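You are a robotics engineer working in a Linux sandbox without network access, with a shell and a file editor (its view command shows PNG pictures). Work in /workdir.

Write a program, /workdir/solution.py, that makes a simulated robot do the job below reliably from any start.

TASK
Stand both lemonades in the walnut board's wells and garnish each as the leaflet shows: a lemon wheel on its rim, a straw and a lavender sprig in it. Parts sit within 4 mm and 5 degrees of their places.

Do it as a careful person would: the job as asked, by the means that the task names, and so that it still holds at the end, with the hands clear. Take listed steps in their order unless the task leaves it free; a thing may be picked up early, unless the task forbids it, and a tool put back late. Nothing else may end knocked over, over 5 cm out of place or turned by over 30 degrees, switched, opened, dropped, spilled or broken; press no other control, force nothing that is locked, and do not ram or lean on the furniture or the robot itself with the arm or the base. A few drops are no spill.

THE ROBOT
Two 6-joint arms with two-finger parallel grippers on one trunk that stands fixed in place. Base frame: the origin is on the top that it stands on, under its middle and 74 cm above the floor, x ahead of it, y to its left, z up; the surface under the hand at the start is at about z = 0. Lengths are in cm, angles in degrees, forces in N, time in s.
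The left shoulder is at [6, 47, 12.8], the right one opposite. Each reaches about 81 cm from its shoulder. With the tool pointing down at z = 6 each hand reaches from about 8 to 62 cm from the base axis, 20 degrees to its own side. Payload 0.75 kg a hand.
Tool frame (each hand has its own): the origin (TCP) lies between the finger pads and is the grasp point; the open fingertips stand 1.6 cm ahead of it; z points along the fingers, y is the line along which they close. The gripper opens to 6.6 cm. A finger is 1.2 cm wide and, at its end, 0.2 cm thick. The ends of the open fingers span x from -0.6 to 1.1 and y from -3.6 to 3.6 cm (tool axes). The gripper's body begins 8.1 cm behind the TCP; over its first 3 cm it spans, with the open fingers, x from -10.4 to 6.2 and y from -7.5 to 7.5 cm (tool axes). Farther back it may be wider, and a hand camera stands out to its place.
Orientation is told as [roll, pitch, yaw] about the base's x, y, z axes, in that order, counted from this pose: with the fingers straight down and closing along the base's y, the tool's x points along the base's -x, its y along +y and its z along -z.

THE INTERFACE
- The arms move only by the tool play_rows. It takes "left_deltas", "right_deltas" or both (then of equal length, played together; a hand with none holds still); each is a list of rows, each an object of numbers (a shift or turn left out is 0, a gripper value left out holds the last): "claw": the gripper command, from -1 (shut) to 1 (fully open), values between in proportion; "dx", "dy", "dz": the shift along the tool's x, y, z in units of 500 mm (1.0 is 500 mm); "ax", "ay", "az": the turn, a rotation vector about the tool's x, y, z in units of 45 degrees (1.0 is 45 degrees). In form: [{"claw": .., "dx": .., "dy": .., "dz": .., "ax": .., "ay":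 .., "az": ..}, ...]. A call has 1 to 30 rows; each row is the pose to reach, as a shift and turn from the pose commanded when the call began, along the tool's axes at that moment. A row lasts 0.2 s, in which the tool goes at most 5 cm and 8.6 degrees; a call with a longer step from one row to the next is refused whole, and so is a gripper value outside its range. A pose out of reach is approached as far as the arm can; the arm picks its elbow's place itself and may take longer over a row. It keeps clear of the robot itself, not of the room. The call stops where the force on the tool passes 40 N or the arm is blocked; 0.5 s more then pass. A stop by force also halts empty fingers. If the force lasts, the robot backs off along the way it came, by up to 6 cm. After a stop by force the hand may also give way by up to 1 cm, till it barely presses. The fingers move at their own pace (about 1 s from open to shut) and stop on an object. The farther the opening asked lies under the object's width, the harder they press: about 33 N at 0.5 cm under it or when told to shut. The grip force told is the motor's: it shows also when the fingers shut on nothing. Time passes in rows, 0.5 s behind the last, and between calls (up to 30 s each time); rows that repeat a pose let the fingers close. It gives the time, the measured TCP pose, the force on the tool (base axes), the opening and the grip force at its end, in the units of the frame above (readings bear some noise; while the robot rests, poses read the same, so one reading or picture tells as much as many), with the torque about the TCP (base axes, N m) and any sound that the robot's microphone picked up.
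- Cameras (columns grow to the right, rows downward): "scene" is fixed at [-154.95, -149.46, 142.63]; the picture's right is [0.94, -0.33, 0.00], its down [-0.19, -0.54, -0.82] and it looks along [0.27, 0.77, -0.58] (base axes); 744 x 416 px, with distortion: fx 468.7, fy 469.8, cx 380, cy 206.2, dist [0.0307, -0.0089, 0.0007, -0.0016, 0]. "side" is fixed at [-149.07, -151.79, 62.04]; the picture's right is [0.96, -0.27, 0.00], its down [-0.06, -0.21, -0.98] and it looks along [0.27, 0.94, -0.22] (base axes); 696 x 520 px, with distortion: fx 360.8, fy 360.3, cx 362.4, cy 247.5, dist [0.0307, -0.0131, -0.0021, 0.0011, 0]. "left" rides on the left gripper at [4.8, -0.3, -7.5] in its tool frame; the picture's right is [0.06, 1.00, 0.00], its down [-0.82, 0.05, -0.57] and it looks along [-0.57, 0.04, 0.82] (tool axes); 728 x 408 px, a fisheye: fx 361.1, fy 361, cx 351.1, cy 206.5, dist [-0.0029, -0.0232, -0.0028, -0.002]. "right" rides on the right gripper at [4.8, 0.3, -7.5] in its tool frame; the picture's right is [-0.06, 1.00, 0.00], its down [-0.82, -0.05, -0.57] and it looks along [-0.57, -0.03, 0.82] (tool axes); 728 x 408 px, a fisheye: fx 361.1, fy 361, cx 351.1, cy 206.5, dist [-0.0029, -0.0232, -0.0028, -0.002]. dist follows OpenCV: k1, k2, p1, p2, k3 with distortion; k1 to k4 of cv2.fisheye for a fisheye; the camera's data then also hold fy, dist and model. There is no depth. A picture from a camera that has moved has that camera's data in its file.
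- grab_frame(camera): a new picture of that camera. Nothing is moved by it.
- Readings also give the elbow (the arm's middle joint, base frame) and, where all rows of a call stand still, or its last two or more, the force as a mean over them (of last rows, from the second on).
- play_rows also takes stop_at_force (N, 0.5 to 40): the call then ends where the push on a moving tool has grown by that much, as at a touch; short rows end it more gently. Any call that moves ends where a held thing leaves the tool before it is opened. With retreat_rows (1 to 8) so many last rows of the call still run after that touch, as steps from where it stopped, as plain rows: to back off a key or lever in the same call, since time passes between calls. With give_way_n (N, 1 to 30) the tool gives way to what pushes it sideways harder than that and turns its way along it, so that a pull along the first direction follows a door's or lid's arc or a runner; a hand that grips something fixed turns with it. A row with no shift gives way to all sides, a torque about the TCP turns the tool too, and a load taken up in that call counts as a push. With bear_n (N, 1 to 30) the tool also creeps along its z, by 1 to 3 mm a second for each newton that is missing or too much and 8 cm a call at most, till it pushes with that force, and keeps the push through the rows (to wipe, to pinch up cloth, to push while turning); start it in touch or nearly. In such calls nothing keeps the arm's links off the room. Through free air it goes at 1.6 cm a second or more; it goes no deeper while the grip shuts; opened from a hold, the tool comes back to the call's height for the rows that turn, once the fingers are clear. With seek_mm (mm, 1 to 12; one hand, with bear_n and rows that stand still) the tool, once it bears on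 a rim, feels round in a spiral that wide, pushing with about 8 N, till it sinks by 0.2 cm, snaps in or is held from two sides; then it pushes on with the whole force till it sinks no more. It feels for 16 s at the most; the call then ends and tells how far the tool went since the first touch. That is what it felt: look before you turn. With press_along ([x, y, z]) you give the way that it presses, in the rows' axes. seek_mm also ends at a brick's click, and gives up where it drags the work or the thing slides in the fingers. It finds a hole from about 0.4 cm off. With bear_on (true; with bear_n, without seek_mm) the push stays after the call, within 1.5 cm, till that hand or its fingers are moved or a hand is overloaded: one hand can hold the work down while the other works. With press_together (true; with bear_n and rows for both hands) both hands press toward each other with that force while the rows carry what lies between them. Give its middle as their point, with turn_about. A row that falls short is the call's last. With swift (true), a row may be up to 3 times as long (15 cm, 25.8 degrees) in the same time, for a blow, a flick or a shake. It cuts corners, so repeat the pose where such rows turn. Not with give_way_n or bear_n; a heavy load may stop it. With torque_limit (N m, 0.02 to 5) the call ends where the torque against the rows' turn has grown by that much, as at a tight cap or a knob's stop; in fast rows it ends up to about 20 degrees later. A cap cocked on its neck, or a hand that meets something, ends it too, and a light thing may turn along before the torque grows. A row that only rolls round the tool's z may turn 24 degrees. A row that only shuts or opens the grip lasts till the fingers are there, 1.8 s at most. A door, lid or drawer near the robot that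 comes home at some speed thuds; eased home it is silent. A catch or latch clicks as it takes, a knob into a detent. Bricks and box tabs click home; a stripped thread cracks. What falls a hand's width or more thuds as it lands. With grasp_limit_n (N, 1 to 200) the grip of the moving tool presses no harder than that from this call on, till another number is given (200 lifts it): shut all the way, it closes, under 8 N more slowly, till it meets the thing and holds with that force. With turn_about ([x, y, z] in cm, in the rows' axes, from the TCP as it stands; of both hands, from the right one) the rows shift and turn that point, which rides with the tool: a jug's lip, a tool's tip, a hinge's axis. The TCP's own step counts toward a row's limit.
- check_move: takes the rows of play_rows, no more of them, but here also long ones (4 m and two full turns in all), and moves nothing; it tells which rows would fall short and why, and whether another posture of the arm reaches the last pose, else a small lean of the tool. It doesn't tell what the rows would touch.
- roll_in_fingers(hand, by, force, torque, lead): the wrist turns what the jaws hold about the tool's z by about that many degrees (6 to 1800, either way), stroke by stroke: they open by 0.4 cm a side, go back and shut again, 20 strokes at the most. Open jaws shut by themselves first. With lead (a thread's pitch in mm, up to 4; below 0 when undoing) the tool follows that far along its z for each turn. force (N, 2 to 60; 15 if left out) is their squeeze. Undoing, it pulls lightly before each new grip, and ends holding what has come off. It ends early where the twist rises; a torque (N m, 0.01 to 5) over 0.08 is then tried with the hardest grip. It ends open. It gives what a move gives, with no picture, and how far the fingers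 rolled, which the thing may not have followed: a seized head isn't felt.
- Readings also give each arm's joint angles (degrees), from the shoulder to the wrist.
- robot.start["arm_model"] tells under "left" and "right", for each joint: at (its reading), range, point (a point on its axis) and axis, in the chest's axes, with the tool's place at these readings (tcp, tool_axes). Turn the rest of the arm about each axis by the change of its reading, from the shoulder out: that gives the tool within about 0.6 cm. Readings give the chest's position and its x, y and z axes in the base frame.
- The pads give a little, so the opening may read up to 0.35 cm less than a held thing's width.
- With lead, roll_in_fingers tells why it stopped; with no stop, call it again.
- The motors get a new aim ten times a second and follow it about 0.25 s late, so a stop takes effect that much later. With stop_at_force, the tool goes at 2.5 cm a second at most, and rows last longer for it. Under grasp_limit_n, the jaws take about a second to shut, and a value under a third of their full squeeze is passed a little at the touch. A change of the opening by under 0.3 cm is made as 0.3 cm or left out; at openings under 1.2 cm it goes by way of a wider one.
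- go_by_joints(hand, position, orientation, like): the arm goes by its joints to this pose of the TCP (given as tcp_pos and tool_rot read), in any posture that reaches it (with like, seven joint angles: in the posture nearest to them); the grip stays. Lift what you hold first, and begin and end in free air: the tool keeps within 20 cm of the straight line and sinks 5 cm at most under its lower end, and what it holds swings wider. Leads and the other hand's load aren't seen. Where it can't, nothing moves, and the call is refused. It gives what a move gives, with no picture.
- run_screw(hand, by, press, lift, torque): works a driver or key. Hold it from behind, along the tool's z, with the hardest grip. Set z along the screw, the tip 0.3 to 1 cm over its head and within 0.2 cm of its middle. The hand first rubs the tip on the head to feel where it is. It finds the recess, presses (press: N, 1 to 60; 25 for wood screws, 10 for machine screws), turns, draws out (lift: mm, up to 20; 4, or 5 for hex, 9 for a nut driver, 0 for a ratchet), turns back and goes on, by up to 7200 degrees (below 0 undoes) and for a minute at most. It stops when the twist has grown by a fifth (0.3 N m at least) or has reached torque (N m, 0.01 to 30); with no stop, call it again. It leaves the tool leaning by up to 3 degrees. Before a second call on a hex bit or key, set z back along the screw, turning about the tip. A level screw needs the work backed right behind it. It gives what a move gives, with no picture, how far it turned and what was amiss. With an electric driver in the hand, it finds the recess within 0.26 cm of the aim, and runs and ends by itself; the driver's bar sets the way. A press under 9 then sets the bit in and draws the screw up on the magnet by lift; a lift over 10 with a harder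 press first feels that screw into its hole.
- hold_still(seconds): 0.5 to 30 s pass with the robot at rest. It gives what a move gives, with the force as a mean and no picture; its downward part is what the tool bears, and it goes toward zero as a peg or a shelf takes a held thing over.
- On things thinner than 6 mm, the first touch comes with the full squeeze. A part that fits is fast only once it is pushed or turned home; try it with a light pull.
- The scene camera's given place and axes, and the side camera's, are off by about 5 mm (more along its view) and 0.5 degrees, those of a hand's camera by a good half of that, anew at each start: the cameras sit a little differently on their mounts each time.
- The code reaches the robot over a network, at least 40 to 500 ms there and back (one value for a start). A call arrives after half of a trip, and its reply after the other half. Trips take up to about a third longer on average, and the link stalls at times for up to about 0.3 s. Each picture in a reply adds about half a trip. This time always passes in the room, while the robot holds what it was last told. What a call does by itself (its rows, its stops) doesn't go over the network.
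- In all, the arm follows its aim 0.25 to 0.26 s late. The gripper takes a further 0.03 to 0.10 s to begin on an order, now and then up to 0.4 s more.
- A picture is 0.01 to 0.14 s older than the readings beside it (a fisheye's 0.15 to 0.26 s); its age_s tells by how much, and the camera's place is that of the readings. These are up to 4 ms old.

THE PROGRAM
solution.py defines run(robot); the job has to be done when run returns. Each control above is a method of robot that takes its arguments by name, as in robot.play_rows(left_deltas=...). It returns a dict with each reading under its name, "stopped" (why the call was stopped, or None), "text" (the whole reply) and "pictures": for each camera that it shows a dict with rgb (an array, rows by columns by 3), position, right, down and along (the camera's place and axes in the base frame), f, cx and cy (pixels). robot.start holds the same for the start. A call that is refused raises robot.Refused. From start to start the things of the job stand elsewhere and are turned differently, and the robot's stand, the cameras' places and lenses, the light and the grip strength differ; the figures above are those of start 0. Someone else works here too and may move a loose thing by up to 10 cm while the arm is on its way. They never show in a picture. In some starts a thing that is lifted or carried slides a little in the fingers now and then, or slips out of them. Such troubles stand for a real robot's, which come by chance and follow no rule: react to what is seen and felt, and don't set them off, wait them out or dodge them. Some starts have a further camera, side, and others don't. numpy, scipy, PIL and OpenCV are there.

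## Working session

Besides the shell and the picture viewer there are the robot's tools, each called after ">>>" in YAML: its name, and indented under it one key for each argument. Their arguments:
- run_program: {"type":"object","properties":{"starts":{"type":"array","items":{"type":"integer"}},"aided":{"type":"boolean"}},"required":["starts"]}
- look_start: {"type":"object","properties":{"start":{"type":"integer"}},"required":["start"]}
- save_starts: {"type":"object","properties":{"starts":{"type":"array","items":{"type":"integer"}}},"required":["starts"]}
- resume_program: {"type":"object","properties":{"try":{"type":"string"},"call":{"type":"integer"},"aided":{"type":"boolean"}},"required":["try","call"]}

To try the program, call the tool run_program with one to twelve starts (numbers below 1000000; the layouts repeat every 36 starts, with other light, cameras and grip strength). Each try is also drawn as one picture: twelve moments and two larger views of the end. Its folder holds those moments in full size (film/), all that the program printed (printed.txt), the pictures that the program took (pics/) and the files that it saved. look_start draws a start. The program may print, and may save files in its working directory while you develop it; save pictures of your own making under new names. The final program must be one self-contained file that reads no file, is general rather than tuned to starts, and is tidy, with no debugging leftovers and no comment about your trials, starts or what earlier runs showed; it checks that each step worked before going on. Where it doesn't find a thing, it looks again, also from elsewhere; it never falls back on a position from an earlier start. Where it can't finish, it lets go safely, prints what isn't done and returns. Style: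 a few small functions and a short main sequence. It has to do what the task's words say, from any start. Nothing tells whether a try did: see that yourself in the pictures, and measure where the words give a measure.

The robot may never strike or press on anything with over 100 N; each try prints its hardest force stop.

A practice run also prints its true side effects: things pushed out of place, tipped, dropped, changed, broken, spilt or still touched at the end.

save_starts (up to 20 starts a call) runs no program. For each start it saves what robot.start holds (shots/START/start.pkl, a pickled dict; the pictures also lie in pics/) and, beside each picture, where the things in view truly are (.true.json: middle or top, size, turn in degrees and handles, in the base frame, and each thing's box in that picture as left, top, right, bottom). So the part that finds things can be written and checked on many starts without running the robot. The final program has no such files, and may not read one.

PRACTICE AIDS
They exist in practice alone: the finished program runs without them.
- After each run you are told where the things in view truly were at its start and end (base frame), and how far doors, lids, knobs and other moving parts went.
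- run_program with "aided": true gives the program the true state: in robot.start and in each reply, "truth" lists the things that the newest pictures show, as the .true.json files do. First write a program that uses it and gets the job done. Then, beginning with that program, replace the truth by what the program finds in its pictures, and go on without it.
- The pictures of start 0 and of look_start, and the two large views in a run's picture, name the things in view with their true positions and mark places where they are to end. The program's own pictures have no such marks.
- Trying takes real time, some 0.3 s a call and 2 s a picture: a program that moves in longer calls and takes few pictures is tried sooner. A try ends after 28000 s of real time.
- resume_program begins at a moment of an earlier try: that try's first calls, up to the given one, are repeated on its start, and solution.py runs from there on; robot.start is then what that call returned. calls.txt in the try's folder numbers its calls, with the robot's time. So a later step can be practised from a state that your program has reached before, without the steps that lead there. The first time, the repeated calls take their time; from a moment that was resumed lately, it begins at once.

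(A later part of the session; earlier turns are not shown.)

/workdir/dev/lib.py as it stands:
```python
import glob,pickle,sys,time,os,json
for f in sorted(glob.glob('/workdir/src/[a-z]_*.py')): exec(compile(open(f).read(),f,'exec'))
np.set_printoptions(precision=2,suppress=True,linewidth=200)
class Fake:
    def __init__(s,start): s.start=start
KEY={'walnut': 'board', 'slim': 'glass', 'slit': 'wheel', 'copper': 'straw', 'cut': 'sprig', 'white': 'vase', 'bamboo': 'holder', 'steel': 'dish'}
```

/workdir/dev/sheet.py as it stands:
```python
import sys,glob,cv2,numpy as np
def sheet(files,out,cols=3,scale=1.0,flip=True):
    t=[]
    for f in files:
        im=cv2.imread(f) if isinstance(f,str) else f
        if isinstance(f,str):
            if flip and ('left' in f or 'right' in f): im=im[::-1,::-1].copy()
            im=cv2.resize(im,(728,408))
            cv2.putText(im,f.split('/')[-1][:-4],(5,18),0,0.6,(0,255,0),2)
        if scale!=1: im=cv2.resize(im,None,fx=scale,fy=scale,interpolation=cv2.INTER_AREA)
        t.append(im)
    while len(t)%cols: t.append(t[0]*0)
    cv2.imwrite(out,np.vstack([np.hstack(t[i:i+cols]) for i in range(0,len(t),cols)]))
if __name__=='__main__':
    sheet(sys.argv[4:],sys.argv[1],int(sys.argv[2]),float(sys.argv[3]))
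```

>>> run_program:
  starts: [1,15,31,32,34,35,2,5,8,11,20,26]
  aided: true

```text
start 1: the program ran to its end; ended at 2300 s after 1301 calls; force stops 0; side effects: none; picture: runs/043_start1/film.png
truly, at the start (base frame, cm): walnut serving board middle [15.5, -6.9, 0.9], turned -90.0 degrees; slim lemonade glass middle [7.0, 14.1, 7.5], turned -61.0 degrees; slit lemon wheel middle [7.3, -26.2, 3.2], turned -4.0 degrees; copper straw middle [23.4, -28.9, 10.6], turned -108.0 degrees; cut lavender sprig middle [27.2, 5.2, 11.2], turned -105.0 degrees; slim lemonade glass middle [7.8, 25.9, 7.5], turned -58.0 degrees; slit lemon wheel middle [6.9, -31.8, 3.2], turned -4.0 degrees; copper straw middle [21.7, -34.2, 10.6], turned -108.0 degrees; cut lavender sprig middle [33.3, 17.7, 11.2], turned -90.0 degrees; bamboo straw holder middle [22.6, -31.5, 2.5], turned -108.0 degrees; leaflet middle [44.4, -11.8, 13.3], turned -98.0 degrees; steel garnish dish middle [10.4, -29.2, 1.8], turned -94.0 degrees; white bud vase middle [32.2, 20.0, 3.5], turned -88.0 degrees
truly, at the end (base frame, cm): walnut serving board middle [15.5, -6.9, 0.9], turned -90.0 degrees; slim lemonade glass middle [15.5, -0.9, 8.3], turned -61.0 degrees; slit lemon wheel middle [15.4, 1.8, 15.4], turned -89.0 degrees; copper straw middle [16.0, -1.5, 12.0], turned -38.0 degrees; cut lavender sprig middle [14.8, 0.9, 13.2], turned 159.0 degrees; slim lemonade glass middle [15.5, -12.9, 8.3], turned -54.0 degrees; slit lemon wheel middle [15.5, -15.5, 15.4], turned 91.0 degrees; copper straw middle [16.3, -12.1, 12.0], turned -105.0 degrees; cut lavender sprig middle [14.9, -12.2, 13.5], turned -119.0 degrees; white bud vase middle [27.2, 7.8, 3.5], turned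 -104.0 degrees; white bud vase middle [32.2, 20.0, 3.5], turned -88.0 degrees; bamboo straw holder middle [22.6, -31.5, 2.5], turned -108.0 degrees; leaflet middle [44.4, -11.8, 13.3], turned -98.0 degrees; steel garnish dish middle [10.4, -29.2, 1.8], turned -94.0 degrees
CRASH "hold_still", seconds=0.5))
              ~~~~~~~~~^^^^^^^^^^^^^^^^^^^^^^^^^^^
  File "solution.py", line 712, in call
    return getattr(self.robot, control)(**arguments)
           ~~~~~~~~~~~~~~~~~~~~~~~~~~~~^^^^^^^^^^^^^
  File "solution.py", line 1655, in call
    if CTX['t'] > LIMIT: raise RuntimeError('time cap')
                         ^^^^^^^^^^^^^^^^^^^^^^^^^^^^^^
RuntimeError: time cap

start 15: the program ran to its end; ended at 2302 s after 1268 calls; force stops 0; side effects: gn sprig1 is still touched; picture: runs/043_start15/film.png
truly, at the start (base frame, cm): walnut serving board middle [16.4, -4.0, 0.9], turned -78.0 degrees; slim lemonade glass middle [-2.9, 16.0, 7.5], turned -58.0 degrees; slit lemon wheel middle [-0.7, -28.0, 3.2], turned 30.0 degrees; copper straw middle [18.1, -30.7, 10.6], turned -86.0 degrees; cut lavender sprig middle [8.7, 19.2, 11.2], turned -125.0 degrees; slim lemonade glass middle [9.8, 33.2, 7.5], turned -86.0 degrees; slit lemon wheel middle [2.1, -32.8, 3.2], turned 30.0 degrees; copper straw middle [18.6, -36.3, 10.6], turned -86.0 degrees; cut lavender sprig middle [25.4, 17.8, 11.2], turned -102.0 degrees; bamboo straw holder middle [18.4, -33.5, 2.5], turned -86.0 degrees; white bud vase middle [24.9, 20.3, 3.5], turned -100.0 degrees; white bud vase middle [9.6, 21.6, 3.5], turned -124.0 degrees; steel garnish dish middle [3.6, -28.7, 1.8], turned -60.0 degrees
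truly, at the end (base frame, cm): walnut serving board middle [16.4, -4.0, 0.9], turned -78.0 degrees; slim lemonade glass middle [17.8, -9.9, 8.3], turned -31.0 degrees; slit lemon wheel middle [14.9, 4.5, 15.4], turned 101.0 degrees; copper straw middle [16.3, 1.2, 12.0], turned 12.0 degrees; cut lavender sprig middle [19.7, 5.7, 27.9], turned -88.0 degrees; slim lemonade glass middle [15.3, 1.8, 8.3], turned 144.0 degrees; slit lemon wheel middle [18.6, -12.5, 15.4], turned -79.0 degrees; copper straw middle [18.3, -9.0, 12.0], turned 0.0 degrees; cut lavender sprig middle [17.1, -9.5, 13.5], turned -115.0 degrees; steel garnish dish middle [3.6, -28.7, 1.8], turned -59.0 degrees; bamboo straw holder middle [18.4, -33.5, 2.5], turned -86.0 degrees; white bud vase middle [9.6, 21.6, 3.5], turned -124.0 degrees; white bud vase middle [24.9, 20.3, 3.5], turned -100.0 degrees; leaflet middle [45.7, -2.8, 13.3], turned -83.0 degrees
CRASH  **self.rows(poses)))
              ~~~~~~~~~^^^^^^^^^^^^^^^^^^^^^^^^^^^^^^^^^
  File "solution.py", line 712, in call
    return getattr(self.robot, control)(**arguments)
           ~~~~~~~~~~~~~~~~~~~~~~~~~~~~^^^^^^^^^^^^^
  File "solution.py", line 1655, in call
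    if CTX['t'] > LIMIT: raise RuntimeError('time cap')
                         ^^^^^^^^^^^^^^^^^^^^^^^^^^^^^^
RuntimeError: time cap

start 31: the program ran to its end; ended at 2300 s after 1359 calls; force stops 0; side effects: gn sprig1 is still touched; picture: runs/043_start31/film.png
truly, at the start (base frame, cm): walnut serving board middle [21.2, -9.5, 0.9], turned -101.0 degrees; slim lemonade glass middle [7.9, 12.9, 7.5], turned -107.0 degrees; slit lemon wheel middle [1.4, -25.6, 3.2], turned 12.0 degrees; copper straw middle [35.7, -32.8, 10.6], turned -122.0 degrees; cut lavender sprig middle [20.9, 12.2, 11.2], turned -78.0 degrees; slim lemonade glass middle [0.9, 21.7, 7.5], turned -79.0 degrees; slit lemon wheel middle [2.5, -31.1, 3.2], turned 12.0 degrees; copper straw middle [32.7, -37.6, 10.6], turned -122.0 degrees; cut lavender sprig middle [22.4, 23.6, 11.2], turned -80.0 degrees; leaflet middle [44.0, 1.3, 13.3], turned -97.0 degrees; bamboo straw holder middle [34.2, -35.2, 2.5], turned -122.0 degrees; white bud vase middle [19.7, 14.5, 3.5], turned -76.0 degrees; white bud vase middle [20.9, 25.7, 3.5], turned -78.0 degrees; steel garnish dish middle [5.2, -27.7, 1.8], turned -78.0 degrees
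truly, at the end (base frame, cm): walnut serving board middle [21.2, -9.5, 0.9], turned -101.0 degrees; slim lemonade glass middle [22.3, -3.8, 8.3], turned -91.0 degrees; slit lemon wheel middle [22.9, -1.1, 15.4], turned 81.0 degrees; copper straw middle [20.8, -15.0, 12.0], turned -80.0 degrees; cut lavender sprig middle [19.7, -15.0, 13.6], turned -39.0 degrees; slim lemonade glass middle [20.1, -15.3, 8.3], turned -44.0 degrees; slit lemon wheel middle [20.0, -18.0, 15.4], turned -101.0 degrees; copper straw middle [22.9, -4.4, 12.0], turned -68.0 degrees; cut lavender sprig middle [22.5, 23.7, 11.2], turned -81.0 degrees; steel garnish dish middle [5.3, -27.7, 1.8], turned -78.0 degrees; white bud vase middle [20.9, 25.7, 3.5], turned -78.0 degrees; bamboo straw holder middle [34.2, -35.2, 2.5], turned -122.0 degrees; leaflet middle [44.0, 1.3, 13.3], turned -97.0 degrees; white bud vase middle [19.6, 14.5, 3.5], turned -76.0 degrees
CRASH  **self.rows(poses)))
              ~~~~~~~~~^^^^^^^^^^^^^^^^^^^^^^^^^^^^^^^^^
  File "solution.py", line 712, in call
    return getattr(self.robot, control)(**arguments)
           ~~~~~~~~~~~~~~~~~~~~~~~~~~~~^^^^^^^^^^^^^
  File "solution.py", line 1655, in call
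    if CTX['t'] > LIMIT: raise RuntimeError('time cap')
                         ^^^^^^^^^^^^^^^^^^^^^^^^^^^^^^
RuntimeError: time cap

start 32: the program ran to its end; ended at 2246 s after 1368 calls; force stops 0; side effects: gn sprig1 is still touched; picture: runs/043_start32/film.png
truly, at the start (base frame, cm): walnut serving board middle [16.8, 0.1, 0.9], turned -108.0 degrees; slim lemonade glass middle [8.6, 24.7, 7.5], turned -103.0 degrees; slit lemon wheel middle [4.1, -23.8, 3.2], turned 27.0 degrees; copper straw middle [23.2, -19.1, 10.6], turned -55.0 degrees; cut lavender sprig middle [30.6, 19.3, 11.2], turned -86.0 degrees; slim lemonade glass middle [15.0, 34.8, 7.5], turned -80.0 degrees; slit lemon wheel middle [6.7, -28.8, 3.2], turned 27.0 degrees; copper straw middle [26.4, -23.7, 10.6], turned -55.0 degrees; cut lavender sprig middle [23.8, 25.0, 11.2], turned -102.0 degrees; leaflet middle [47.6, 8.2, 13.3], turned -81.0 degrees; bamboo straw holder middle [24.8, -21.4, 2.5], turned -55.0 degrees; white bud vase middle [29.8, 21.7, 3.5], turned -85.0 degrees; white bud vase middle [23.2, 27.5, 3.5], turned -100.0 degrees; steel garnish dish middle [8.4, -24.7, 1.8], turned -63.0 degrees
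truly, at the end (base frame, cm): walnut serving board middle [16.8, 0.1, 0.9], turned -108.0 degrees; slim lemonade glass middle [14.9, -5.6, 8.3], turned -92.0 degrees; slit lemon wheel middle [19.7, 8.4, 15.4], turned 73.0 degrees; copper straw middle [15.9, -5.3, 12.0], turned -41.0 degrees; cut lavender sprig middle [24.1, 6.6, 28.0], turned 163.0 degrees; slim lemonade glass middle [18.7, 5.9, 8.3], turned 21.0 degrees; slit lemon wheel middle [14.1, -8.2, 15.4], turned -108.0 degrees; copper straw middle [19.2, 4.9, 12.0], turned -26.0 degrees; cut lavender sprig middle [14.6, -4.8, 13.5], turned -150.0 degrees; bamboo straw holder middle [24.8, -21.4, 2.5], turned -55.0 degrees; steel garnish dish middle [8.5, -24.7, 1.8], turned -62.0 degrees; leaflet middle [47.6, 8.2, 13.3], turned -81.0 degrees; white bud vase middle [29.8, 21.7, 3.5], turned -85.0 degrees; white bud vase middle [23.2, 27.5, 3.5], turned -100.0 degrees

start 34: the program ran to its end; ended at 2301 s after 1345 calls; force stops 0; side effects: gn sprig2 is still touched; picture: runs/043_start34/film.png
truly, at the start (base frame, cm): walnut serving board middle [21.8, 0.8, 0.9], turned -92.0 degrees; slim lemonade glass middle [4.3, 12.4, 7.5], turned -83.0 degrees; slit lemon wheel middle [3.9, -24.2, 3.2], turned 23.0 degrees; copper straw middle [24.6, -25.4, 10.6], turned -124.0 degrees; cut lavender sprig middle [16.1, 21.2, 11.2], turned -70.0 degrees; slim lemonade glass middle [18.8, 36.1, 7.5], turned -57.0 degrees; slit lemon wheel middle [6.1, -29.3, 3.2], turned 23.0 degrees; copper straw middle [21.5, -30.1, 10.6], turned -124.0 degrees; cut lavender sprig middle [28.1, 33.9, 11.2], turned -120.0 degrees; bamboo straw holder middle [23.1, -27.7, 2.5], turned -124.0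 degrees; leaflet middle [50.1, 8.0, 13.3], turned -85.0 degrees; white bud vase middle [14.7, 23.3, 3.5], turned -69.0 degrees; white bud vase middle [28.3, 36.4, 3.5], turned -118.0 degrees; steel garnish dish middle [8.1, -25.4, 1.8], turned -67.0 degrees
truly, at the end (base frame, cm): walnut serving board middle [21.8, 0.8, 0.9], turned -92.0 degrees; slim lemonade glass middle [21.6, -5.2, 8.3], turned -47.0 degrees; slit lemon wheel middle [21.9, 9.5, 15.4], turned 88.0 degrees; copper straw middle [22.4, -6.5, 11.9], turned -99.0 degrees; cut lavender sprig middle [23.4, -4.6, 13.2], turned -11.0 degrees; slim lemonade glass middle [21.9, 6.7, 8.3], turned -95.0 degrees; slit lemon wheel middle [21.6, -7.9, 15.4], turned -91.0 degrees; copper straw middle [22.6, 6.4, 12.0], turned -49.0 degrees; cut lavender sprig middle [27.3, 24.9, 22.2], turned -81.0 degrees; bamboo straw holder middle [23.1, -27.7, 2.5], turned -124.0 degrees; leaflet middle [50.1, 8.0, 13.3], turned -85.0 degrees; steel garnish dish middle [8.1, -25.4, 1.8], turned -65.0 degrees; white bud vase middle [28.3, 36.4, 3.5], turned -118.0 degrees; white bud vase middle [14.7, 23.3, 3.5], turned -69.0 degrees
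CRASH "hold_still", seconds=0.5))
              ~~~~~~~~~^^^^^^^^^^^^^^^^^^^^^^^^^^^
  File "solution.py", line 712, in call
    return getattr(self.robot, control)(**arguments)
           ~~~~~~~~~~~~~~~~~~~~~~~~~~~~^^^^^^^^^^^^^
  File "solution.py", line 1655, in call
    if CTX['t'] > LIMIT: raise RuntimeError('time cap')
                         ^^^^^^^^^^^^^^^^^^^^^^^^^^^^^^
RuntimeError: time cap

start 35: the program ran to its end; ended at 2121 s after 1188 calls; force stops 0; side effects: none; picture: runs/043_start35/film.png
truly, at the start (base frame, cm): walnut serving board middle [15.5, 0.1, 0.9], turned -86.0 degrees; slim lemonade glass middle [5.6, 19.6, 7.5], turned -129.0 degrees; slit lemon wheel middle [16.1, -24.6, 3.2], turned -27.0 degrees; copper straw middle [32.3, -7.6, 10.6], turned -89.0 degrees; cut lavender sprig middle [28.5, 7.0, 11.2], turned -108.0 degrees; slim lemonade glass middle [8.7, 31.9, 7.5], turned -87.0 degrees; slit lemon wheel middle [13.6, -29.6, 3.2], turned -27.0 degrees; copper straw middle [32.5, -13.2, 10.6], turned -89.0 degrees; cut lavender sprig middle [19.3, 19.8, 11.2], turned -130.0 degrees; white bud vase middle [28.7, 9.6, 3.5], turned -107.0 degrees; bamboo straw holder middle [32.4, -10.4, 2.5], turned -89.0 degrees; leaflet middle [48.2, 0.8, 13.3], turned -86.0 degrees; steel garnish dish middle [17.9, -28.6, 1.8], turned -117.0 degrees; white bud vase middle [19.9, 22.3, 3.5], turned -128.0 degrees
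truly, at the end (base frame, cm): walnut serving board middle [15.5, 0.1, 0.9], turned -86.0 degrees; slim lemonade glass middle [15.8, -5.8, 8.3], turned -122.0 degrees; slit lemon wheel middle [16.0, -8.5, 15.4], turned -87.0 degrees; copper straw middle [16.5, -5.0, 12.0], turned -64.0 degrees; cut lavender sprig middle [15.2, -5.2, 13.5], turned -116.0 degrees; slim lemonade glass middle [15.2, 6.0, 8.3], turned 97.0 degrees; slit lemon wheel middle [15.1, 8.7, 15.4], turned -88.0 degrees; copper straw middle [15.6, 5.5, 12.0], turned -44.0 degrees; cut lavender sprig middle [14.5, 5.5, 13.5], turned 158.0 degrees; bamboo straw holder middle [32.4, -10.4, 2.5], turned -89.0 degrees; steel garnish dish middle [18.1, -28.7, 1.8], turned -116.0 degrees; white bud vase middle [28.7, 9.6, 3.5], turned -107.0 degrees; leaflet middle [48.2, 0.8, 13.3], turned -86.0 degrees; white bud vase middle [19.9, 22.3, 3.5], turned -128.0 degrees

start 2: the program ran to its end; ended at 2246 s after 1307 calls; force stops 0; side effects: none; picture: runs/043_start2/film.png
truly, at the start (base frame, cm): walnut serving board middle [16.9, -1.2, 0.9], turned -86.0 degrees; slim lemonade glass middle [19.1, 17.2, 7.5], turned -116.0 degrees; slit lemon wheel middle [1.1, -21.5, 3.2], turned -11.0 degrees; copper straw middle [24.9, -24.1, 10.6], turned -126.0 degrees; cut lavender sprig middle [29.7, 17.0, 11.2], turned -103.0 degrees; slim lemonade glass middle [6.0, 29.1, 7.5], turned -68.0 degrees; slit lemon wheel middle [0.0, -27.0, 3.2], turned -11.0 degrees; copper straw middle [21.7, -28.6, 10.6], turned -126.0 degrees; cut lavender sprig middle [24.7, 32.6, 11.2], turned -111.0 degrees; white bud vase middle [29.6, 19.5, 3.5], turned -102.0 degrees; bamboo straw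 holder middle [23.3, -26.3, 2.5], turned -126.0 degrees; leaflet middle [48.7, 3.1, 13.3], turned -99.0 degrees; white bud vase middle [24.5, 35.1, 3.5], turned -109.0 degrees; steel garnish dish middle [3.9, -24.9, 1.8], turned -101.0 degrees
truly, at the end (base frame, cm): walnut serving board middle [16.9, -1.2, 0.9], turned -86.0 degrees; slim lemonade glass middle [17.1, -7.1, 8.3], turned -131.0 degrees; slit lemon wheel middle [16.5, 7.4, 15.4], turned -83.0 degrees; copper straw middle [17.8, -6.5, 12.0], turned -108.0 degrees; cut lavender sprig middle [16.4, -6.5, 13.5], turned -124.0 degrees; slim lemonade glass middle [16.5, 4.7, 8.3], turned -85.0 degrees; slit lemon wheel middle [17.2, -9.8, 15.4], turned -85.0 degrees; copper straw middle [17.0, 4.2, 12.0], turned -107.0 degrees; cut lavender sprig middle [15.8, 4.3, 13.5], turned 92.0 degrees; white bud vase middle [29.6, 19.5, 3.5], turned -102.0 degrees; bamboo straw holder middle [23.3, -26.3, 2.5], turned -126.0 degrees; steel garnish dish middle [3.9, -24.9, 1.8], turned -100.0 degrees; white bud vase middle [24.5, 35.1, 3.5], turned -109.0 degrees; leaflet middle [48.7, 3.1, 13.3], turned -99.0 degrees

start 5: the program ran to its end; ended at 2215 s after 1295 calls; force stops 0; side effects: none; picture: runs/043_start5/film.png
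truly, at the start (base frame, cm): walnut serving board middle [19.0, -1.5, 0.9], turned -74.0 degrees; slim lemonade glass middle [15.9, 17.1, 7.5], turned -84.0 degrees; slit lemon wheel middle [5.9, -21.8, 3.2], turned 5.0 degrees; copper straw middle [25.4, -20.8, 10.6], turned -117.0 degrees; cut lavender sprig middle [35.0, 20.7, 11.2], turned -93.0 degrees; slim lemonade glass middle [1.3, 22.1, 7.5], turned -53.0 degrees; slit lemon wheel middle [6.3, -27.4, 3.2], turned 5.0 degrees; copper straw middle [22.9, -25.8, 10.6], turned -117.0 degrees; cut lavender sprig middle [16.8, 27.2, 11.2], turned -103.0 degrees; leaflet middle [44.5, -9.0, 13.3], turned -94.0 degrees; bamboo straw holder middle [24.1, -23.3, 2.5], turned -117.0 degrees; white bud vase middle [34.5, 23.2, 3.5], turned -92.0 degrees; steel garnish dish middle [9.4, -24.3, 1.8], turned -85.0 degrees; white bud vase middle [16.2, 29.7, 3.5], turned -101.0 degrees
truly, at the end (base frame, cm): walnut serving board middle [19.0, -1.5, 0.9], turned -74.0 degrees; slim lemonade glass middle [17.4, 4.1, 8.3], turned -172.0 degrees; slit lemon wheel middle [21.4, -9.8, 15.4], turned -74.0 degrees; copper straw middle [21.3, -6.7, 12.0], turned -95.0 degrees; cut lavender sprig middle [16.9, 3.5, 13.5], turned 54.0 degrees; slim lemonade glass middle [20.6, -7.3, 8.3], turned -19.0 degrees; slit lemon wheel middle [16.9, 6.8, 15.4], turned 106.0 degrees; copper straw middle [18.1, 3.8, 12.0], turned -77.0 degrees; cut lavender sprig middle [19.9, -7.0, 13.5], turned -115.0 degrees; leaflet middle [44.5, -9.0, 13.3], turned -94.0 degrees; bamboo straw holder middle [24.0, -23.3, 2.5], turned -119.0 degrees; steel garnish dish middle [9.4, -24.3, 1.8], turned -85.0 degrees; white bud vase middle [16.2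, 29.7, 3.5], turned -101.0 degrees; white bud vase middle [34.5, 23.2, 3.5], turned -92.0 degrees

start 8: the program ran to its end; ended at 2301 s after 1218 calls; force stops 0; side effects: gn straw1 is still touched; gn sprig1 is still touched; picture: runs/043_start8/film.png
truly, at the start (base frame, cm): walnut serving board middle [23.8, 0.3, 0.9], turned -67.0 degrees; slim lemonade glass middle [0.2, 19.8, 7.5], turned -96.0 degrees; slit lemon wheel middle [9.9, -24.8, 3.2], turned -30.0 degrees; copper straw middle [28.0, -19.5, 10.6], turned -118.0 degrees; cut lavender sprig middle [27.7, 19.5, 11.2], turned -91.0 degrees; slim lemonade glass middle [9.9, 24.4, 7.5], turned -85.0 degrees; slit lemon wheel middle [7.1, -29.6, 3.2], turned -30.0 degrees; copper straw middle [25.3, -24.4, 10.6], turned -118.0 degrees; cut lavender sprig middle [15.9, 31.7, 11.2], turned -108.0 degrees; leaflet middle [47.2, 5.1, 13.3], turned -93.0 degrees; bamboo straw holder middle [26.7, -22.0, 2.5], turned -118.0 degrees; white bud vase middle [27.1, 22.0, 3.5], turned -90.0 degrees; steel garnish dish middle [11.4, -28.9, 1.8], turned -120.0 degrees; white bud vase middle [15.5, 34.3, 3.5], turned -106.0 degrees
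truly, at the end (base frame, cm): walnut serving board middle [23.8, 0.3, 0.9], turned -67.0 degrees; slim lemonade glass middle [26.1, -5.3, 8.3], turned -28.0 degrees; slit lemon wheel middle [20.5, 8.4, 15.4], turned -67.0 degrees; copper straw middle [24.5, 0.5, 12.5], turned -141.0 degrees; cut lavender sprig middle [1.4, -10.2, 14.2], turned 40.0 degrees; slim lemonade glass middle [21.6, 5.9, 8.3], turned -109.0 degrees; slit lemon wheel middle [27.1, -7.8, 15.4], turned -64.0 degrees; copper straw middle [22.4, 5.4, 12.0], turned -88.0 degrees; cut lavender sprig middle [16.1, 31.8, 11.2], turned -109.0 degrees; leaflet middle [47.2, 5.1, 13.3], turned -93.0 degrees; white bud vase middle [27.1, 22.0, 3.5], turned -90.0 degrees; bamboo straw holder middle [26.7, -22.0, 2.5], turned -118.0 degrees; steel garnish dish middle [11.4, -28.9, 1.8], turned -120.0 degrees; white bud vase middle [15.5, 34.3, 3.5], turned -106.0 degrees
CRASH  **self.rows(poses)))
              ~~~~~~~~~^^^^^^^^^^^^^^^^^^^^^^^^^^^^^^^^^
  File "solution.py", line 712, in call
    return getattr(self.robot, control)(**arguments)
           ~~~~~~~~~~~~~~~~~~~~~~~~~~~~^^^^^^^^^^^^^
  File "solution.py", line 1655, in call
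    if CTX['t'] > LIMIT: raise RuntimeError('time cap')
                         ^^^^^^^^^^^^^^^^^^^^^^^^^^^^^^
RuntimeError: time cap

start 11: the program ran to its end; ended at 2196 s after 1358 calls; force stops 0; side effects: none; picture: runs/043_start11/film.png
truly, at the start (base frame, cm): walnut serving board middle [19.7, 0.0, 0.9], turned -94.0 degrees; slim lemonade glass middle [11.9, 25.0, 7.5], turned -88.0 degrees; slit lemon wheel middle [0.8, -17.5, 3.2], turned 22.0 degrees; copper straw middle [25.4, -19.2, 10.6], turned -61.0 degrees; cut lavender sprig middle [31.0, 16.6, 11.2], turned -86.0 degrees; slim lemonade glass middle [0.8, 26.1, 7.5], turned -109.0 degrees; slit lemon wheel middle [2.9, -22.7, 3.2], turned 22.0 degrees; copper straw middle [28.1, -24.2, 10.6], turned -61.0 degrees; cut lavender sprig middle [20.4, 29.9, 11.2], turned -103.0 degrees; leaflet middle [47.7, -5.3, 13.3], turned -93.0 degrees; bamboo straw holder middle [26.7, -21.7, 2.5], turned -61.0 degrees; white bud vase middle [30.2, 19.0, 3.5], turned -85.0 degrees; white bud vase middle [19.9, 32.4, 3.5], turned -101.0 degrees; steel garnish dish middle [5.0, -18.9, 1.8], turned -68.0 degrees
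truly, at the end (base frame, cm): walnut serving board middle [19.7, 0.0, 0.9], turned -94.0 degrees; slim lemonade glass middle [20.0, 5.9, 8.3], turned -87.0 degrees; slit lemon wheel middle [20.2, 8.6, 15.4], turned 86.0 degrees; copper straw middle [20.2, -5.4, 12.0], turned -41.0 degrees; cut lavender sprig middle [19.1, -5.5, 13.5], turned -22.0 degrees; slim lemonade glass middle [19.5, -6.1, 8.3], turned -94.0 degrees; slit lemon wheel middle [19.2, -8.7, 15.4], turned 88.0 degrees; copper straw middle [20.6, 5.4, 12.0], turned -28.0 degrees; cut lavender sprig middle [19.3, 5.5, 13.5], turned 154.0 degrees; bamboo straw holder middle [26.7, -21.7, 2.5], turned -61.0 degrees; leaflet middle [47.7, -5.3, 13.3], turned -93.0 degrees; steel garnish dish middle [5.0, -18.9, 1.8], turned -68.0 degrees; white bud vase middle [30.2, 19.0, 3.5], turned -85.0 degrees; white bud vase middle [19.9, 32.4, 3.5], turned -101.0 degrees

start 20: the program ran to its end; ended at 2251 s after 1338 calls; force stops 0; side effects: gn sprig2 broken; picture: runs/043_start20/film.png
truly, at the start (base frame, cm): walnut serving board middle [14.0, -3.1, 0.9], turned -86.0 degrees; slim lemonade glass middle [-2.8, 14.1, 7.5], turned -98.0 degrees; slit lemon wheel middle [-0.1, -23.3, 3.2], turned -5.0 degrees; copper straw middle [14.8, -22.3, 10.6], turned -86.0 degrees; cut lavender sprig middle [24.4, 9.1, 11.2], turned -95.0 degrees; slim lemonade glass middle [9.4, 19.6, 7.5], turned -100.0 degrees; slit lemon wheel middle [-0.6, -28.9, 3.2], turned -5.0 degrees; copper straw middle [15.1, -27.8, 10.6], turned -86.0 degrees; cut lavender sprig middle [20.7, 26.3, 11.2], turned -128.0 degrees; leaflet middle [42.7, -8.4, 13.3], turned -81.0 degrees; white bud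 vase middle [24.0, 11.6, 3.5], turned -94.0 degrees; bamboo straw holder middle [14.9, -25.1, 2.5], turned -86.0 degrees; white bud vase middle [21.3, 28.8, 3.5], turned -126.0 degrees; steel garnish dish middle [3.0, -26.4, 1.8], turned -95.0 degrees
truly, at the end (base frame, cm): walnut serving board middle [14.0, -3.1, 0.9], turned -86.0 degrees; slim lemonade glass middle [13.5, 2.9, 8.3], turned -59.0 degrees; slit lemon wheel middle [13.4, 5.5, 15.4], turned -86.0 degrees; copper straw middle [15.3, -8.3, 12.0], turned -89.0 degrees; cut lavender sprig middle [14.2, -8.5, 13.5], turned -95.0 degrees; slim lemonade glass middle [14.4, -9.1, 8.3], turned -93.0 degrees; slit lemon wheel middle [14.7, -11.8, 15.4], turned -86.0 degrees; copper straw middle [14.5, 2.4, 12.0], turned -90.0 degrees; cut lavender sprig middle [15.0, 1.7, 13.2], turned 101.0 degrees; white bud vase middle [23.9, 11.6, 3.5], turned -93.0 degrees; bamboo straw holder middle [14.9, -25.1, 2.5], turned -86.0 degrees; white bud vase middle [21.3, 28.8, 3.5], turned -126.0 degrees; steel garnish dish middle [3.0, -26.4, 1.8], turned -95.0 degrees; leaflet middle [42.7, -8.4, 13.3], turned -81.0 degrees

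start 26: the program ran to its end; ended at 2304 s after 1338 calls; force stops 0; side effects: gn sprig1 is still touched; picture: runs/043_start26/film.png
truly, at the start (base frame, cm): walnut serving board middle [24.1, -0.6, 0.9], turned -60.0 degrees; slim lemonade glass middle [5.6, 20.5, 7.5], turned -103.0 degrees; slit lemon wheel middle [6.8, -23.1, 3.2], turned 12.0 degrees; copper straw middle [33.1, -21.2, 10.6], turned -114.0 degrees; cut lavender sprig middle [20.3, 20.7, 11.2], turned -82.0 degrees; slim lemonade glass middle [10.8, 30.9, 7.5], turned -82.0 degrees; slit lemon wheel middle [8.0, -28.6, 3.2], turned 12.0 degrees; copper straw middle [30.8, -26.4, 10.6], turned -114.0 degrees; cut lavender sprig middle [29.7, 21.7, 11.2], turned -94.0 degrees; bamboo straw holder middle [32.0, -23.8, 2.5], turned -114.0 degrees; white bud vase middle [28.8, 24.1, 3.5], turned -92.0 degrees; leaflet middle [50.5, -7.2, 13.3], turned -93.0 degrees; white bud vase middle [19.3, 23.1, 3.5], turned -81.0 degrees; steel garnish dish middle [10.6, -25.2, 1.8], turned -78.0 degrees
truly, at the end (base frame, cm): walnut serving board middle [24.1, -0.6, 0.9], turned -60.0 degrees; slim lemonade glass middle [27.3, -5.7, 8.3], turned -76.0 degrees; slit lemon wheel middle [28.6, -8.1, 15.4], turned 119.0 degrees; copper straw middle [27.6, -4.7, 12.0], turned -143.0 degrees; cut lavender sprig middle [23.8, -0.9, 14.1], turned 92.0 degrees; slim lemonade glass middle [21.2, 4.4, 8.3], turned -99.0 degrees; slit lemon wheel middle [19.9, 6.8, 15.4], turned -58.0 degrees; copper straw middle [22.2, 4.4, 12.0], turned -45.0 degrees; cut lavender sprig middle [29.9, 21.7, 11.2], turned -95.0 degrees; leaflet middle [50.5, -7.2, 13.3], turned -93.0 degrees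; white bud vase middle [19.3, 23.1, 3.5], turned -81.0 degrees; white bud vase middle [28.8, 24.1, 3.5], turned -92.0 degrees; bamboo straw holder middle [32.0, -23.8, 2.5], turned -114.0 degrees; steel garnish dish middle [10.6, -25.2, 1.8], turned -78.0 degrees
CRASH  **self.rows(poses)))
              ~~~~~~~~~^^^^^^^^^^^^^^^^^^^^^^^^^^^^^^^^^
  File "solution.py", line 712, in call
    return getattr(self.robot, control)(**arguments)
           ~~~~~~~~~~~~~~~~~~~~~~~~~~~~^^^^^^^^^^^^^
  File "solution.py", line 1655, in call
    if CTX['t'] > LIMIT: raise RuntimeError('time cap')
                         ^^^^^^^^^^^^^^^^^^^^^^^^^^^^^^
RuntimeError: time cap
```

```bash
cd /workdir; for s in 1 15 31 32 34 35 2 5 8 11 20 26; do echo "== $s"; grep -E "JOB END|EXTRA|\*\*|in_place Sprig|RELEASE Sprig" runs/043_start$s/out.txt | awk '{ $3=""; print }' | sed -E 's/RELEASE Sprig (left|right) lean.*/R\1/; s/in_place Sprig//; s/\[.*//' | awk '{ $1=""; printf "%s;", $0 }' | tr -s ' ' | cut -c1-1200; echo; done
```

```text
== 1
 922 ** the straw is not where it was; 1149 ** the straw is not where it was; 1500 Rleft; 1532 1 YES; 1681 Rleft; 1713 0 NO; 1741 0 NO; 1950 Rleft; 1981 0 NO; 2005 0 NO; 2226 Rleft; 2255 0 NO; 2275 0 NO; say('JOB; = **k); return r; = **k); return r; getattr(self.robot,;

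== 15
 1460 Rleft; 1488 1 YES; 1634 Rleft; 1672 0 NO; 1700 0 NO; 1921 Rleft; 1960 0 NO; 1984 0 NO; 2182 Rleft; 2217 0 NO; 2237 0 NO; say('JOB; = **k); return r; = **k); return r; **self.rows(poses))); getattr(self.robot,;

== 31
 1361 Rleft; 1388 1 NO; 1411 1 NO; 1585 Rright; 1619 1 NO; 1640 1 NO; 1825 Rright; 1854 1 NO; 1874 1 NO; 2069 Rright; 2102 1 NO; 2131 1 NO; say('JOB; = **k); return r; = **k); return r; = **k); return r; **self.rows(poses))); getattr(self.robot,;

== 32
 1270 Rleft; 1304 1 YES; 1430 Rleft; 1463 0 NO; 1486 0 NO; 1866 Rleft; 1898 0 YES; 1921 0 YES; 1952 1 YES; 1971 JOB END; 1971 EXTRA 0; 2136 Rleft; 2170 0 NO; 2191 0 NO;

== 34
 1309 Rleft; 1349 1 YES; 1555 Rright; 1590 1 YES; 1736 Rleft; 1767 0 NO; 1788 0 NO; say('JOB; = **k); return r; = **k); return r; getattr(self.robot,;

== 35
 1375 Rleft; 1405 1 YES; 1575 Rleft; 1606 0 YES; 1628 0 YES; 1658 1 YES; 1674 JOB END; 1674 EXTRA 0; 1852 Rleft; 1887 0 NO; 1914 0 NO; 2091 Rleft; 2121 0 YES;

== 2
 1336 Rleft; 1365 1 YES; 1505 Rleft; 1535 0 YES; 1562 0 YES; 1593 1 YES; 1606 JOB END; 1606 EXTRA 0; 1782 Rleft; 1819 0 NO; 1842 0 NO; 2016 Rleft; 2046 0 YES; 2046 EXTRA 0; 2236 Rleft;

== 5
 1288 Rleft; 1314 1 YES; 1471 Rleft; 1502 0 YES; 1523 0 YES; 1546 1 YES; 1557 JOB END; 1557 EXTRA 0; 1730 Rleft; 1760 0 YES; 1760 EXTRA 0; 1959 Rleft; 1993 0 NO; 2014 0 NO; 2184 Rleft; 2214 0 YES;

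== 8
 1462 Rleft; 1496 1 NO; 1522 1 NO; 1763 Rright; 1797 1 NO; 1828 1 NO; 2040 Rright; 2071 1 NO; 2094 1 NO; say('JOB; = **k); return r; = **k); return r; = **k); return r; **self.rows(poses))); getattr(self.robot,;

== 11
 1270 Rleft; 1303 1 YES; 1450 Rleft; 1477 0 YES; 1507 0 YES; 1533 1 YES; 1544 JOB END; 1544 EXTRA 1; 1724 Rright; 1755 1 NO; 1782 1 NO; 1952 Rright; 1982 1 YES; 1982 EXTRA 0; 2170 Rleft; 2196 0 YES;

== 20
 1315 Rleft; 1344 1 NO; 1367 1 NO; 1539 Rright; 1566 1 YES; 1701 Rleft; 1731 0 NO; 1751 0 NO; 1937 Rleft; 1972 0 NO; 2000 0 YES; 2023 0 YES; 2057 1 YES; 2074 JOB END; 2074 EXTRA 0; 2240 Rleft;

== 26
 1392 Rleft; 1422 1 NO; 1440 1 NO; 1626 Rright; 1656 1 NO; 1676 1 NO; 2098 Rright; 2127 1 NO; 2154 1 NO; say('JOB; = **k); return r; = **k); return r; = **k); return r; **self.rows(poses))); getattr(self.robot,;
```

```bash
cd /workdir; cat dev/t_alpha2.py; cat dev/story.py; cat dev/judge.py
```

```text
exec(open('/workdir/dev/rec.py').read())
rows=[];E=[]
for o in pickle.load(open('/tmp/alpha.pkl','rb')):
    old,new,rel0=Sprig(*o['old']),Sprig(*o['new']),Sprig(*o['rel0'])
    t=new.seen_from(old.p,old.R).carried(rel0.p,rel0.R);foot=t.place(0*Z)[:2];head=t.place(19.8*Z)[:2]
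    top=o['straw'][:2];c=top-head;l=head-foot;n=unit(c)
    along,across=n@l,n[0]*l[1]-n[1]*l[0]
    tr=(np.array(o['w']['centre'])-o['a']['centre'])[:2];E.append(top-t.place(11.5*Z)[:2]-tr)
    mv=np.array(o['z']['centre'])-o['a']['centre'];side=n[0]*mv[1]-n[1]*mv[0]
    rows.append((across,'%2s %s z %.1f | lean along %5.2f across %5.2f r %.2f | hdg %4.0f -> t%-2d side %4.1f %s'%(o['n'],o['hand'][0],o['a']['centre'][2],along,across,np.linalg.norm(c),wrap(pose_of(o['hand'],*o['tool'])[3]-bearing(n)),o['z']['tilt'],side,'OK' if o['z']['tilt']<4 else '')))
for _,s in sorted(rows): print(s)
print(np.mean(E,0),np.std(E,0))
import sys,glob,re
for d in sorted(glob.glob(f'/workdir/runs/{sys.argv[1]}')):
    out=[]
    for l in open(d+'/out.txt'):
        m=re.match(r' *(\d+) +(\d+) p(\d+) +(.*)',l)
        if not m: continue
        t,s=m[2],m[4]
        if s.startswith('ADVANCE'): cur=s.split()[1][:3]+s.split()[2]
        if s.startswith('RELEASE'): out.append(f'{cur}@{t}')
        elif s.startswith('in_place') and ' NO ' in s: out.append('NO:'+s.split()[1][:3]+s.split()[2])
        elif s.startswith('**') and 'Not done' not in s: out.append('<'+re.sub(r'the |lavender |lemon |has |is |its ','',s[3:])[:34]+'>')
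        elif s.startswith('SEARCH'): out.append('SEARCH')
        elif s.startswith('PUT_BACK'): out.append('PUTBACK')
    o=[]
    for x in out:
        if o and o[-1][0]==x: o[-1][1]+=1
        else: o.append([x,1])
    print(d.split('_start')[-1]+':',' '.join(x+(f'x{n}' if n>1 else '') for x,n in o),f'END@{t}')
exec(open('/workdir/dev/rec.py').read())
def last_truth(R):
    """newest sighting of each thing on the board"""
    b=[t for p in R.pics for t in p['truth'] or [] if 'board' in t['name']][-1];B=about(Z,wrap(b['yaw'],90,180));out={}
    for p in R.pics:
        seen={}
        for t in p['truth'] or []:
            k=KEY.get(t['name'].split()[0]);v=(np.array(t['centre'])-np.r_[b['centre'][:2],0])@B
            if k in('Glass','Wheel','Straw','Sprig') and abs(v[0])<12 and abs(v[1])<5 and v[2]<dict(Glass=9.5,Wheel=16.5,Straw=12.5,Sprig=14)[k]:
                s=np.sign(v[0]);out[k,int(s<0)]=(np.array([v[0]*s-6,-v[1],v[2]]),t['tilt'],wrap(t['yaw']-b['yaw'],0,180))
    return out
GOAL=dict(Glass=(0,0,8.3),Wheel=(2.8,0,15.4),Straw=(-.6,.7,12),Sprig=(-.6,-.7,13.5))
if __name__=='__main__':
  for name in sys.argv[1:]:
    for d in sorted(glob.glob(f'/workdir/runs/{name}')):
        if not os.path.exists(d+'/rec.pkl'): continue
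        R=Run(d.split('/')[-1]);T=last_truth(R);print(d.split('/')[-1])
        for k in GOAL:
            print('  ',k,*['%s d %.2f t%d%s |'%(np.round(T[k,w][0]-GOAL[k],1),np.linalg.norm(T[k,w][0]-GOAL[k]),T[k,w][1],' y%d'%T[k,w][2] if k=='Wheel' else '') if (k,w) in T else '- |' for w in (0,1)])
```

```bash
cd /workdir; cat dev/rec.py; python3 dev/story.py '043_*'; grep -h "grip 0 " runs/043_start*/out.txt | awk '{print $NF, $(NF-2), $6}' | awk '$2>0.8 && $2<1.5 {printf "%s/%s%s ", $1,$2,substr($3,1,1)}'
```

```text
exec(open('/workdir/dev/lib.py').read())
exec(open('/workdir/dev/sheet.py').read().split("if __name__")[0])
import re
KEY={k:v.capitalize() if v in('board','glass','wheel','straw','sprig') else v for k,v in KEY.items()}
MID=dict(Board=.85,Glass=7.5,Wheel=0,Straw=10,Sprig=11.5)
def thing(d): return globals()[d[0]](d[1],d[2])
class Run:
    def __init__(s,name):
        s.dir=glob.glob(f'/workdir/runs/{name}')[0];d=pickle.load(open(s.dir+'/rec.pkl','rb'));s.rec,s.pics,s.ready,s.d=d['rec'],d['pics'],d['ready'],d
        s.files=sorted((f for f in glob.glob(s.dir+'/pics/*.png') if not f.split('/')[-1].startswith('000_')),key=lambda f:int(f.split('/')[-1].split('_')[0]))[-len(s.pics):]
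    def picture(s,k): return dict(s.pics[k],rgb=cv2.imread(s.files[k])[...,::-1].copy())
    def view(s,d):
        p,R=d['tool'];v=View(s.picture(d['k']),d['tool'],(R.T@(d['p']-p),R.T@d['R']),d['gap']);v.k=d['k'];return v
    def case(s,i):
        r=s.rec[i];return [s.view(d) for d in r['views']],[thing(t) for t in r['things']],r['spreads']
    def truth(s,i,name,near):
        r=s.rec[i];g=r['gauge'];T=[t for d in sorted(r['views'],key=lambda d:-d['k'])[:3] for t in s.pics[d['k']]['truth'] or [] if KEY.get(t['name'].split()[0])==name]
        if not T: return None
        t=min(T,key=lambda t:np.linalg.norm(g[1]@t['centre']+g[2]-near).round(0));return np.r_[g[1]@t['centre']+g[2],t['yaw']+g[0],t['tilt']]
def draw(view,curves,zoom=3,box=None,size=None,flip=True,gain=1.0,text=''):
    """curves: list of (points, colour)"""
    px=[view.pixels(np.asarray(c[0]).reshape(-1,3)) for c in curves]
    if box is None:
        allp=np.vstack(px); c=(allp.min(0)+allp.max(0))/2
        if size is None: size=(200,140)
        box=(c-np.array(size)/2).round().astype(int).tolist()+list(size)
    x,y,w,h=box
    M=np.array([[zoom,0,-x*zoom],[0,zoom,-y*zoom]],float)
    im=cv2.warpAffine(np.clip(view.picture['rgb'][...,::-1]*gain,0,255).astype(np.uint8),M,(int(w*zoom),int(h*zoom)),flags=cv2.INTER_CUBIC)
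    for p,c in zip(px,curves):
        for u in (p-[x,y])*zoom:
            if np.all(np.abs(u)<1e4): cv2.circle(im,tuple((u*16).astype(int).tolist()),16,c[1],-1,cv2.LINE_AA,4)
    if flip: im=im[::-1,::-1].copy()
    if text: cv2.putText(im,text,(4,16),0,0.5,(0,255,0),1,cv2.LINE_AA)
    return im
def overlay(view,things,zoom=3,size=(200,200),reach=.1,text='',gain=1.2,box=None):
    cur=[]
    for t in things:
        pts,sl,g,c=find_edges(view,t,reach);ok=np.abs(g)<1.2
        cur+=[(pts[ok],(0,255,0)),(pts[~ok],(0,0,255))]
    if not sum(len(c[0]) for c in cur): cur=[(things[0].p[None],(255,0,0))]
    return draw(view,cur,zoom,size=size,text=text,gain=gain,box=box)
def strip(view,t,lo=-1,hi=24,half=1.6,res=36,gain=1.3):
    """The picture rectified onto the plane through a stick's axis."""
    side=unit(np.cross(t.R[:,2],view.p-t.p));z=np.arange(hi,lo,-1/res);u=np.arange(-half,half,1/res)
    P=t.place(np.outer(z,Z))[:,None]+u[:,None]*side;px=view.pixels(P).astype(np.float32)
    im=cv2.remap(np.clip(view.picture['rgb'][...,::-1]*gain,0,255).astype(np.uint8),px[...,0],px[...,1],cv2.INTER_CUBIC)
    im[::12,len(u)//2]=(0,0,255);return im
1: Gla1@359 Gla0@511 Whe0@683 Whe1@856 <straw not where it was> SEARCH Str0@1081 <straw not where it was> SEARCH Str1@1301 Spr1@1500 Spr0@1681 NO:Spr0x2 Spr0@1950 NO:Spr0x2 Spr0@2226 NO:Spr0x2 END@2300
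11: Gla1@325 Gla0@474 Whe0@631 Whe1@763 Str0@928 Str1@1106 Spr1@1270 Spr0@1450 Spr1@1724 NO:Spr1x2 Spr1@1952 Spr0@2170 END@2196
15: Gla1@395 Gla0@572 Whe0@741 Whe1@907 Str0@1084 Str1@1270 Spr1@1460 Spr0@1634 NO:Spr0x2 Spr0@1921 NO:Spr0x2 Spr0@2182 NO:Spr0x2 END@2302
2: Gla1@342 Gla0@498 Whe0@658 Whe1@826 Str0@1001 Str1@1159 Spr1@1336 Spr0@1505 Spr0@1782 NO:Spr0x2 Spr0@2016 Spr0@2236 END@2246
20: Gla1@373 Gla0@512 Whe0@675 Whe1@821 Str0@980 Str1@1148 Spr1@1315 NO:Spr1x2 Spr1@1539 Spr0@1701 NO:Spr0x2 Spr0@1937 NO:Spr0 Spr0@2240 END@2250
26: Gla1@434 Gla0@584 Whe0@739 Whe1@891 Str0@1055 Str1@1220 Spr1@1392 NO:Spr1x2 Spr1@1626 NO:Spr1x2 NO:Str1x2 Str1@1942 Spr1@2098 NO:Spr1x2 END@2304
31: Gla1@357 Gla0@506 Whe0@658 Whe1@822 Str0@988 Str1@1164 Spr1@1361 NO:Spr1x2 Spr1@1585 NO:Spr1x2 Spr1@1825 NO:Spr1x2 Spr1@2069 NO:Spr1x2 END@2300
32: Gla1@346 Gla0@484 Whe0@616 Whe1@758 Str0@921 Str1@1090 Spr1@1270 Spr0@1430 NO:Str0 NO:Spr0 NO:Str0 NO:Spr0 NO:Str0x2 Str0@1738 Spr0@1866 Spr0@2136 NO:Spr0x2 END@2246
34: Gla1@342 Gla0@492 Whe0@645 Whe1@814 Str0@984 Str1@1163 Spr1@1309 NO:Str1x2 Spr1@1555 Spr0@1736 NO:Spr0x2 NO:Str0x2 Str0@2057 NO:Str0x2 Str0@2267 END@2301
35: Gla1@350 Gla0@516 Whe0@684 Whe1@852 Str0@1022 Str1@1195 Spr1@1375 Spr0@1575 Spr0@1852 NO:Spr0x2 Spr0@2091 END@2121
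5: Gla1@343 Gla0@484 Whe0@630 Whe1@788 Str0@953 Str1@1119 Spr1@1288 Spr0@1471 Spr0@1730 Spr0@1959 NO:Spr0x2 Spr0@2184 END@2214
8: Gla1@408 Gla0@564 Whe0@744 Whe1@921 Str0@1100 Str1@1279 Spr1@1462 NO:Spr1x2 NO:Str1 Spr1@1763 NO:Spr1x2 Spr1@2040 NO:Spr1x2 NO:Str1x2 END@2301
2.9/0.95l 9.4/0.85l 10.0/0.88l 2.5/1.05l 3.3/0.97l 3.6/1.0l 3.5/0.94r 4.0/0.89r 3.2/0.92l 19.4/0.84l 17.2/0.85l 3.7/0.93l 19.0/0.82l 11.7/0.82l 3.0/0.97l 2.5/1.05l 1.8/1.05l 2.9/1.05l 3.6/0.9l 4.7/0.94l 25.0/0.82r 22.2/0.86l 3.8/0.94l 24.1/0.85l 4.8/0.93r 3.9/0.93r 3.2/0.93l 4.9/0.9l 3.9/0.95r 3.4/0.92r 25.2/0.84r 4.6/0.92r 3.4/1.01l 2.9/0.94l 2.2/1.08l 15.1/0.84l 14.5/0.84l 5.3/0.94l 5.9/0.9r 2.3/0.95l 4.1/1.05l 4.9/1.06l 2.9/1.06l 3.6/0.99l 13.1/0.86l 3.6/0.94l 3.9/1.01l 21.3/0.82l 4.0/0.94l 4.5/0.9l 3.8/0.93l 17.4/0.85r 16.4/0.81r 4.7/0.89r 
```

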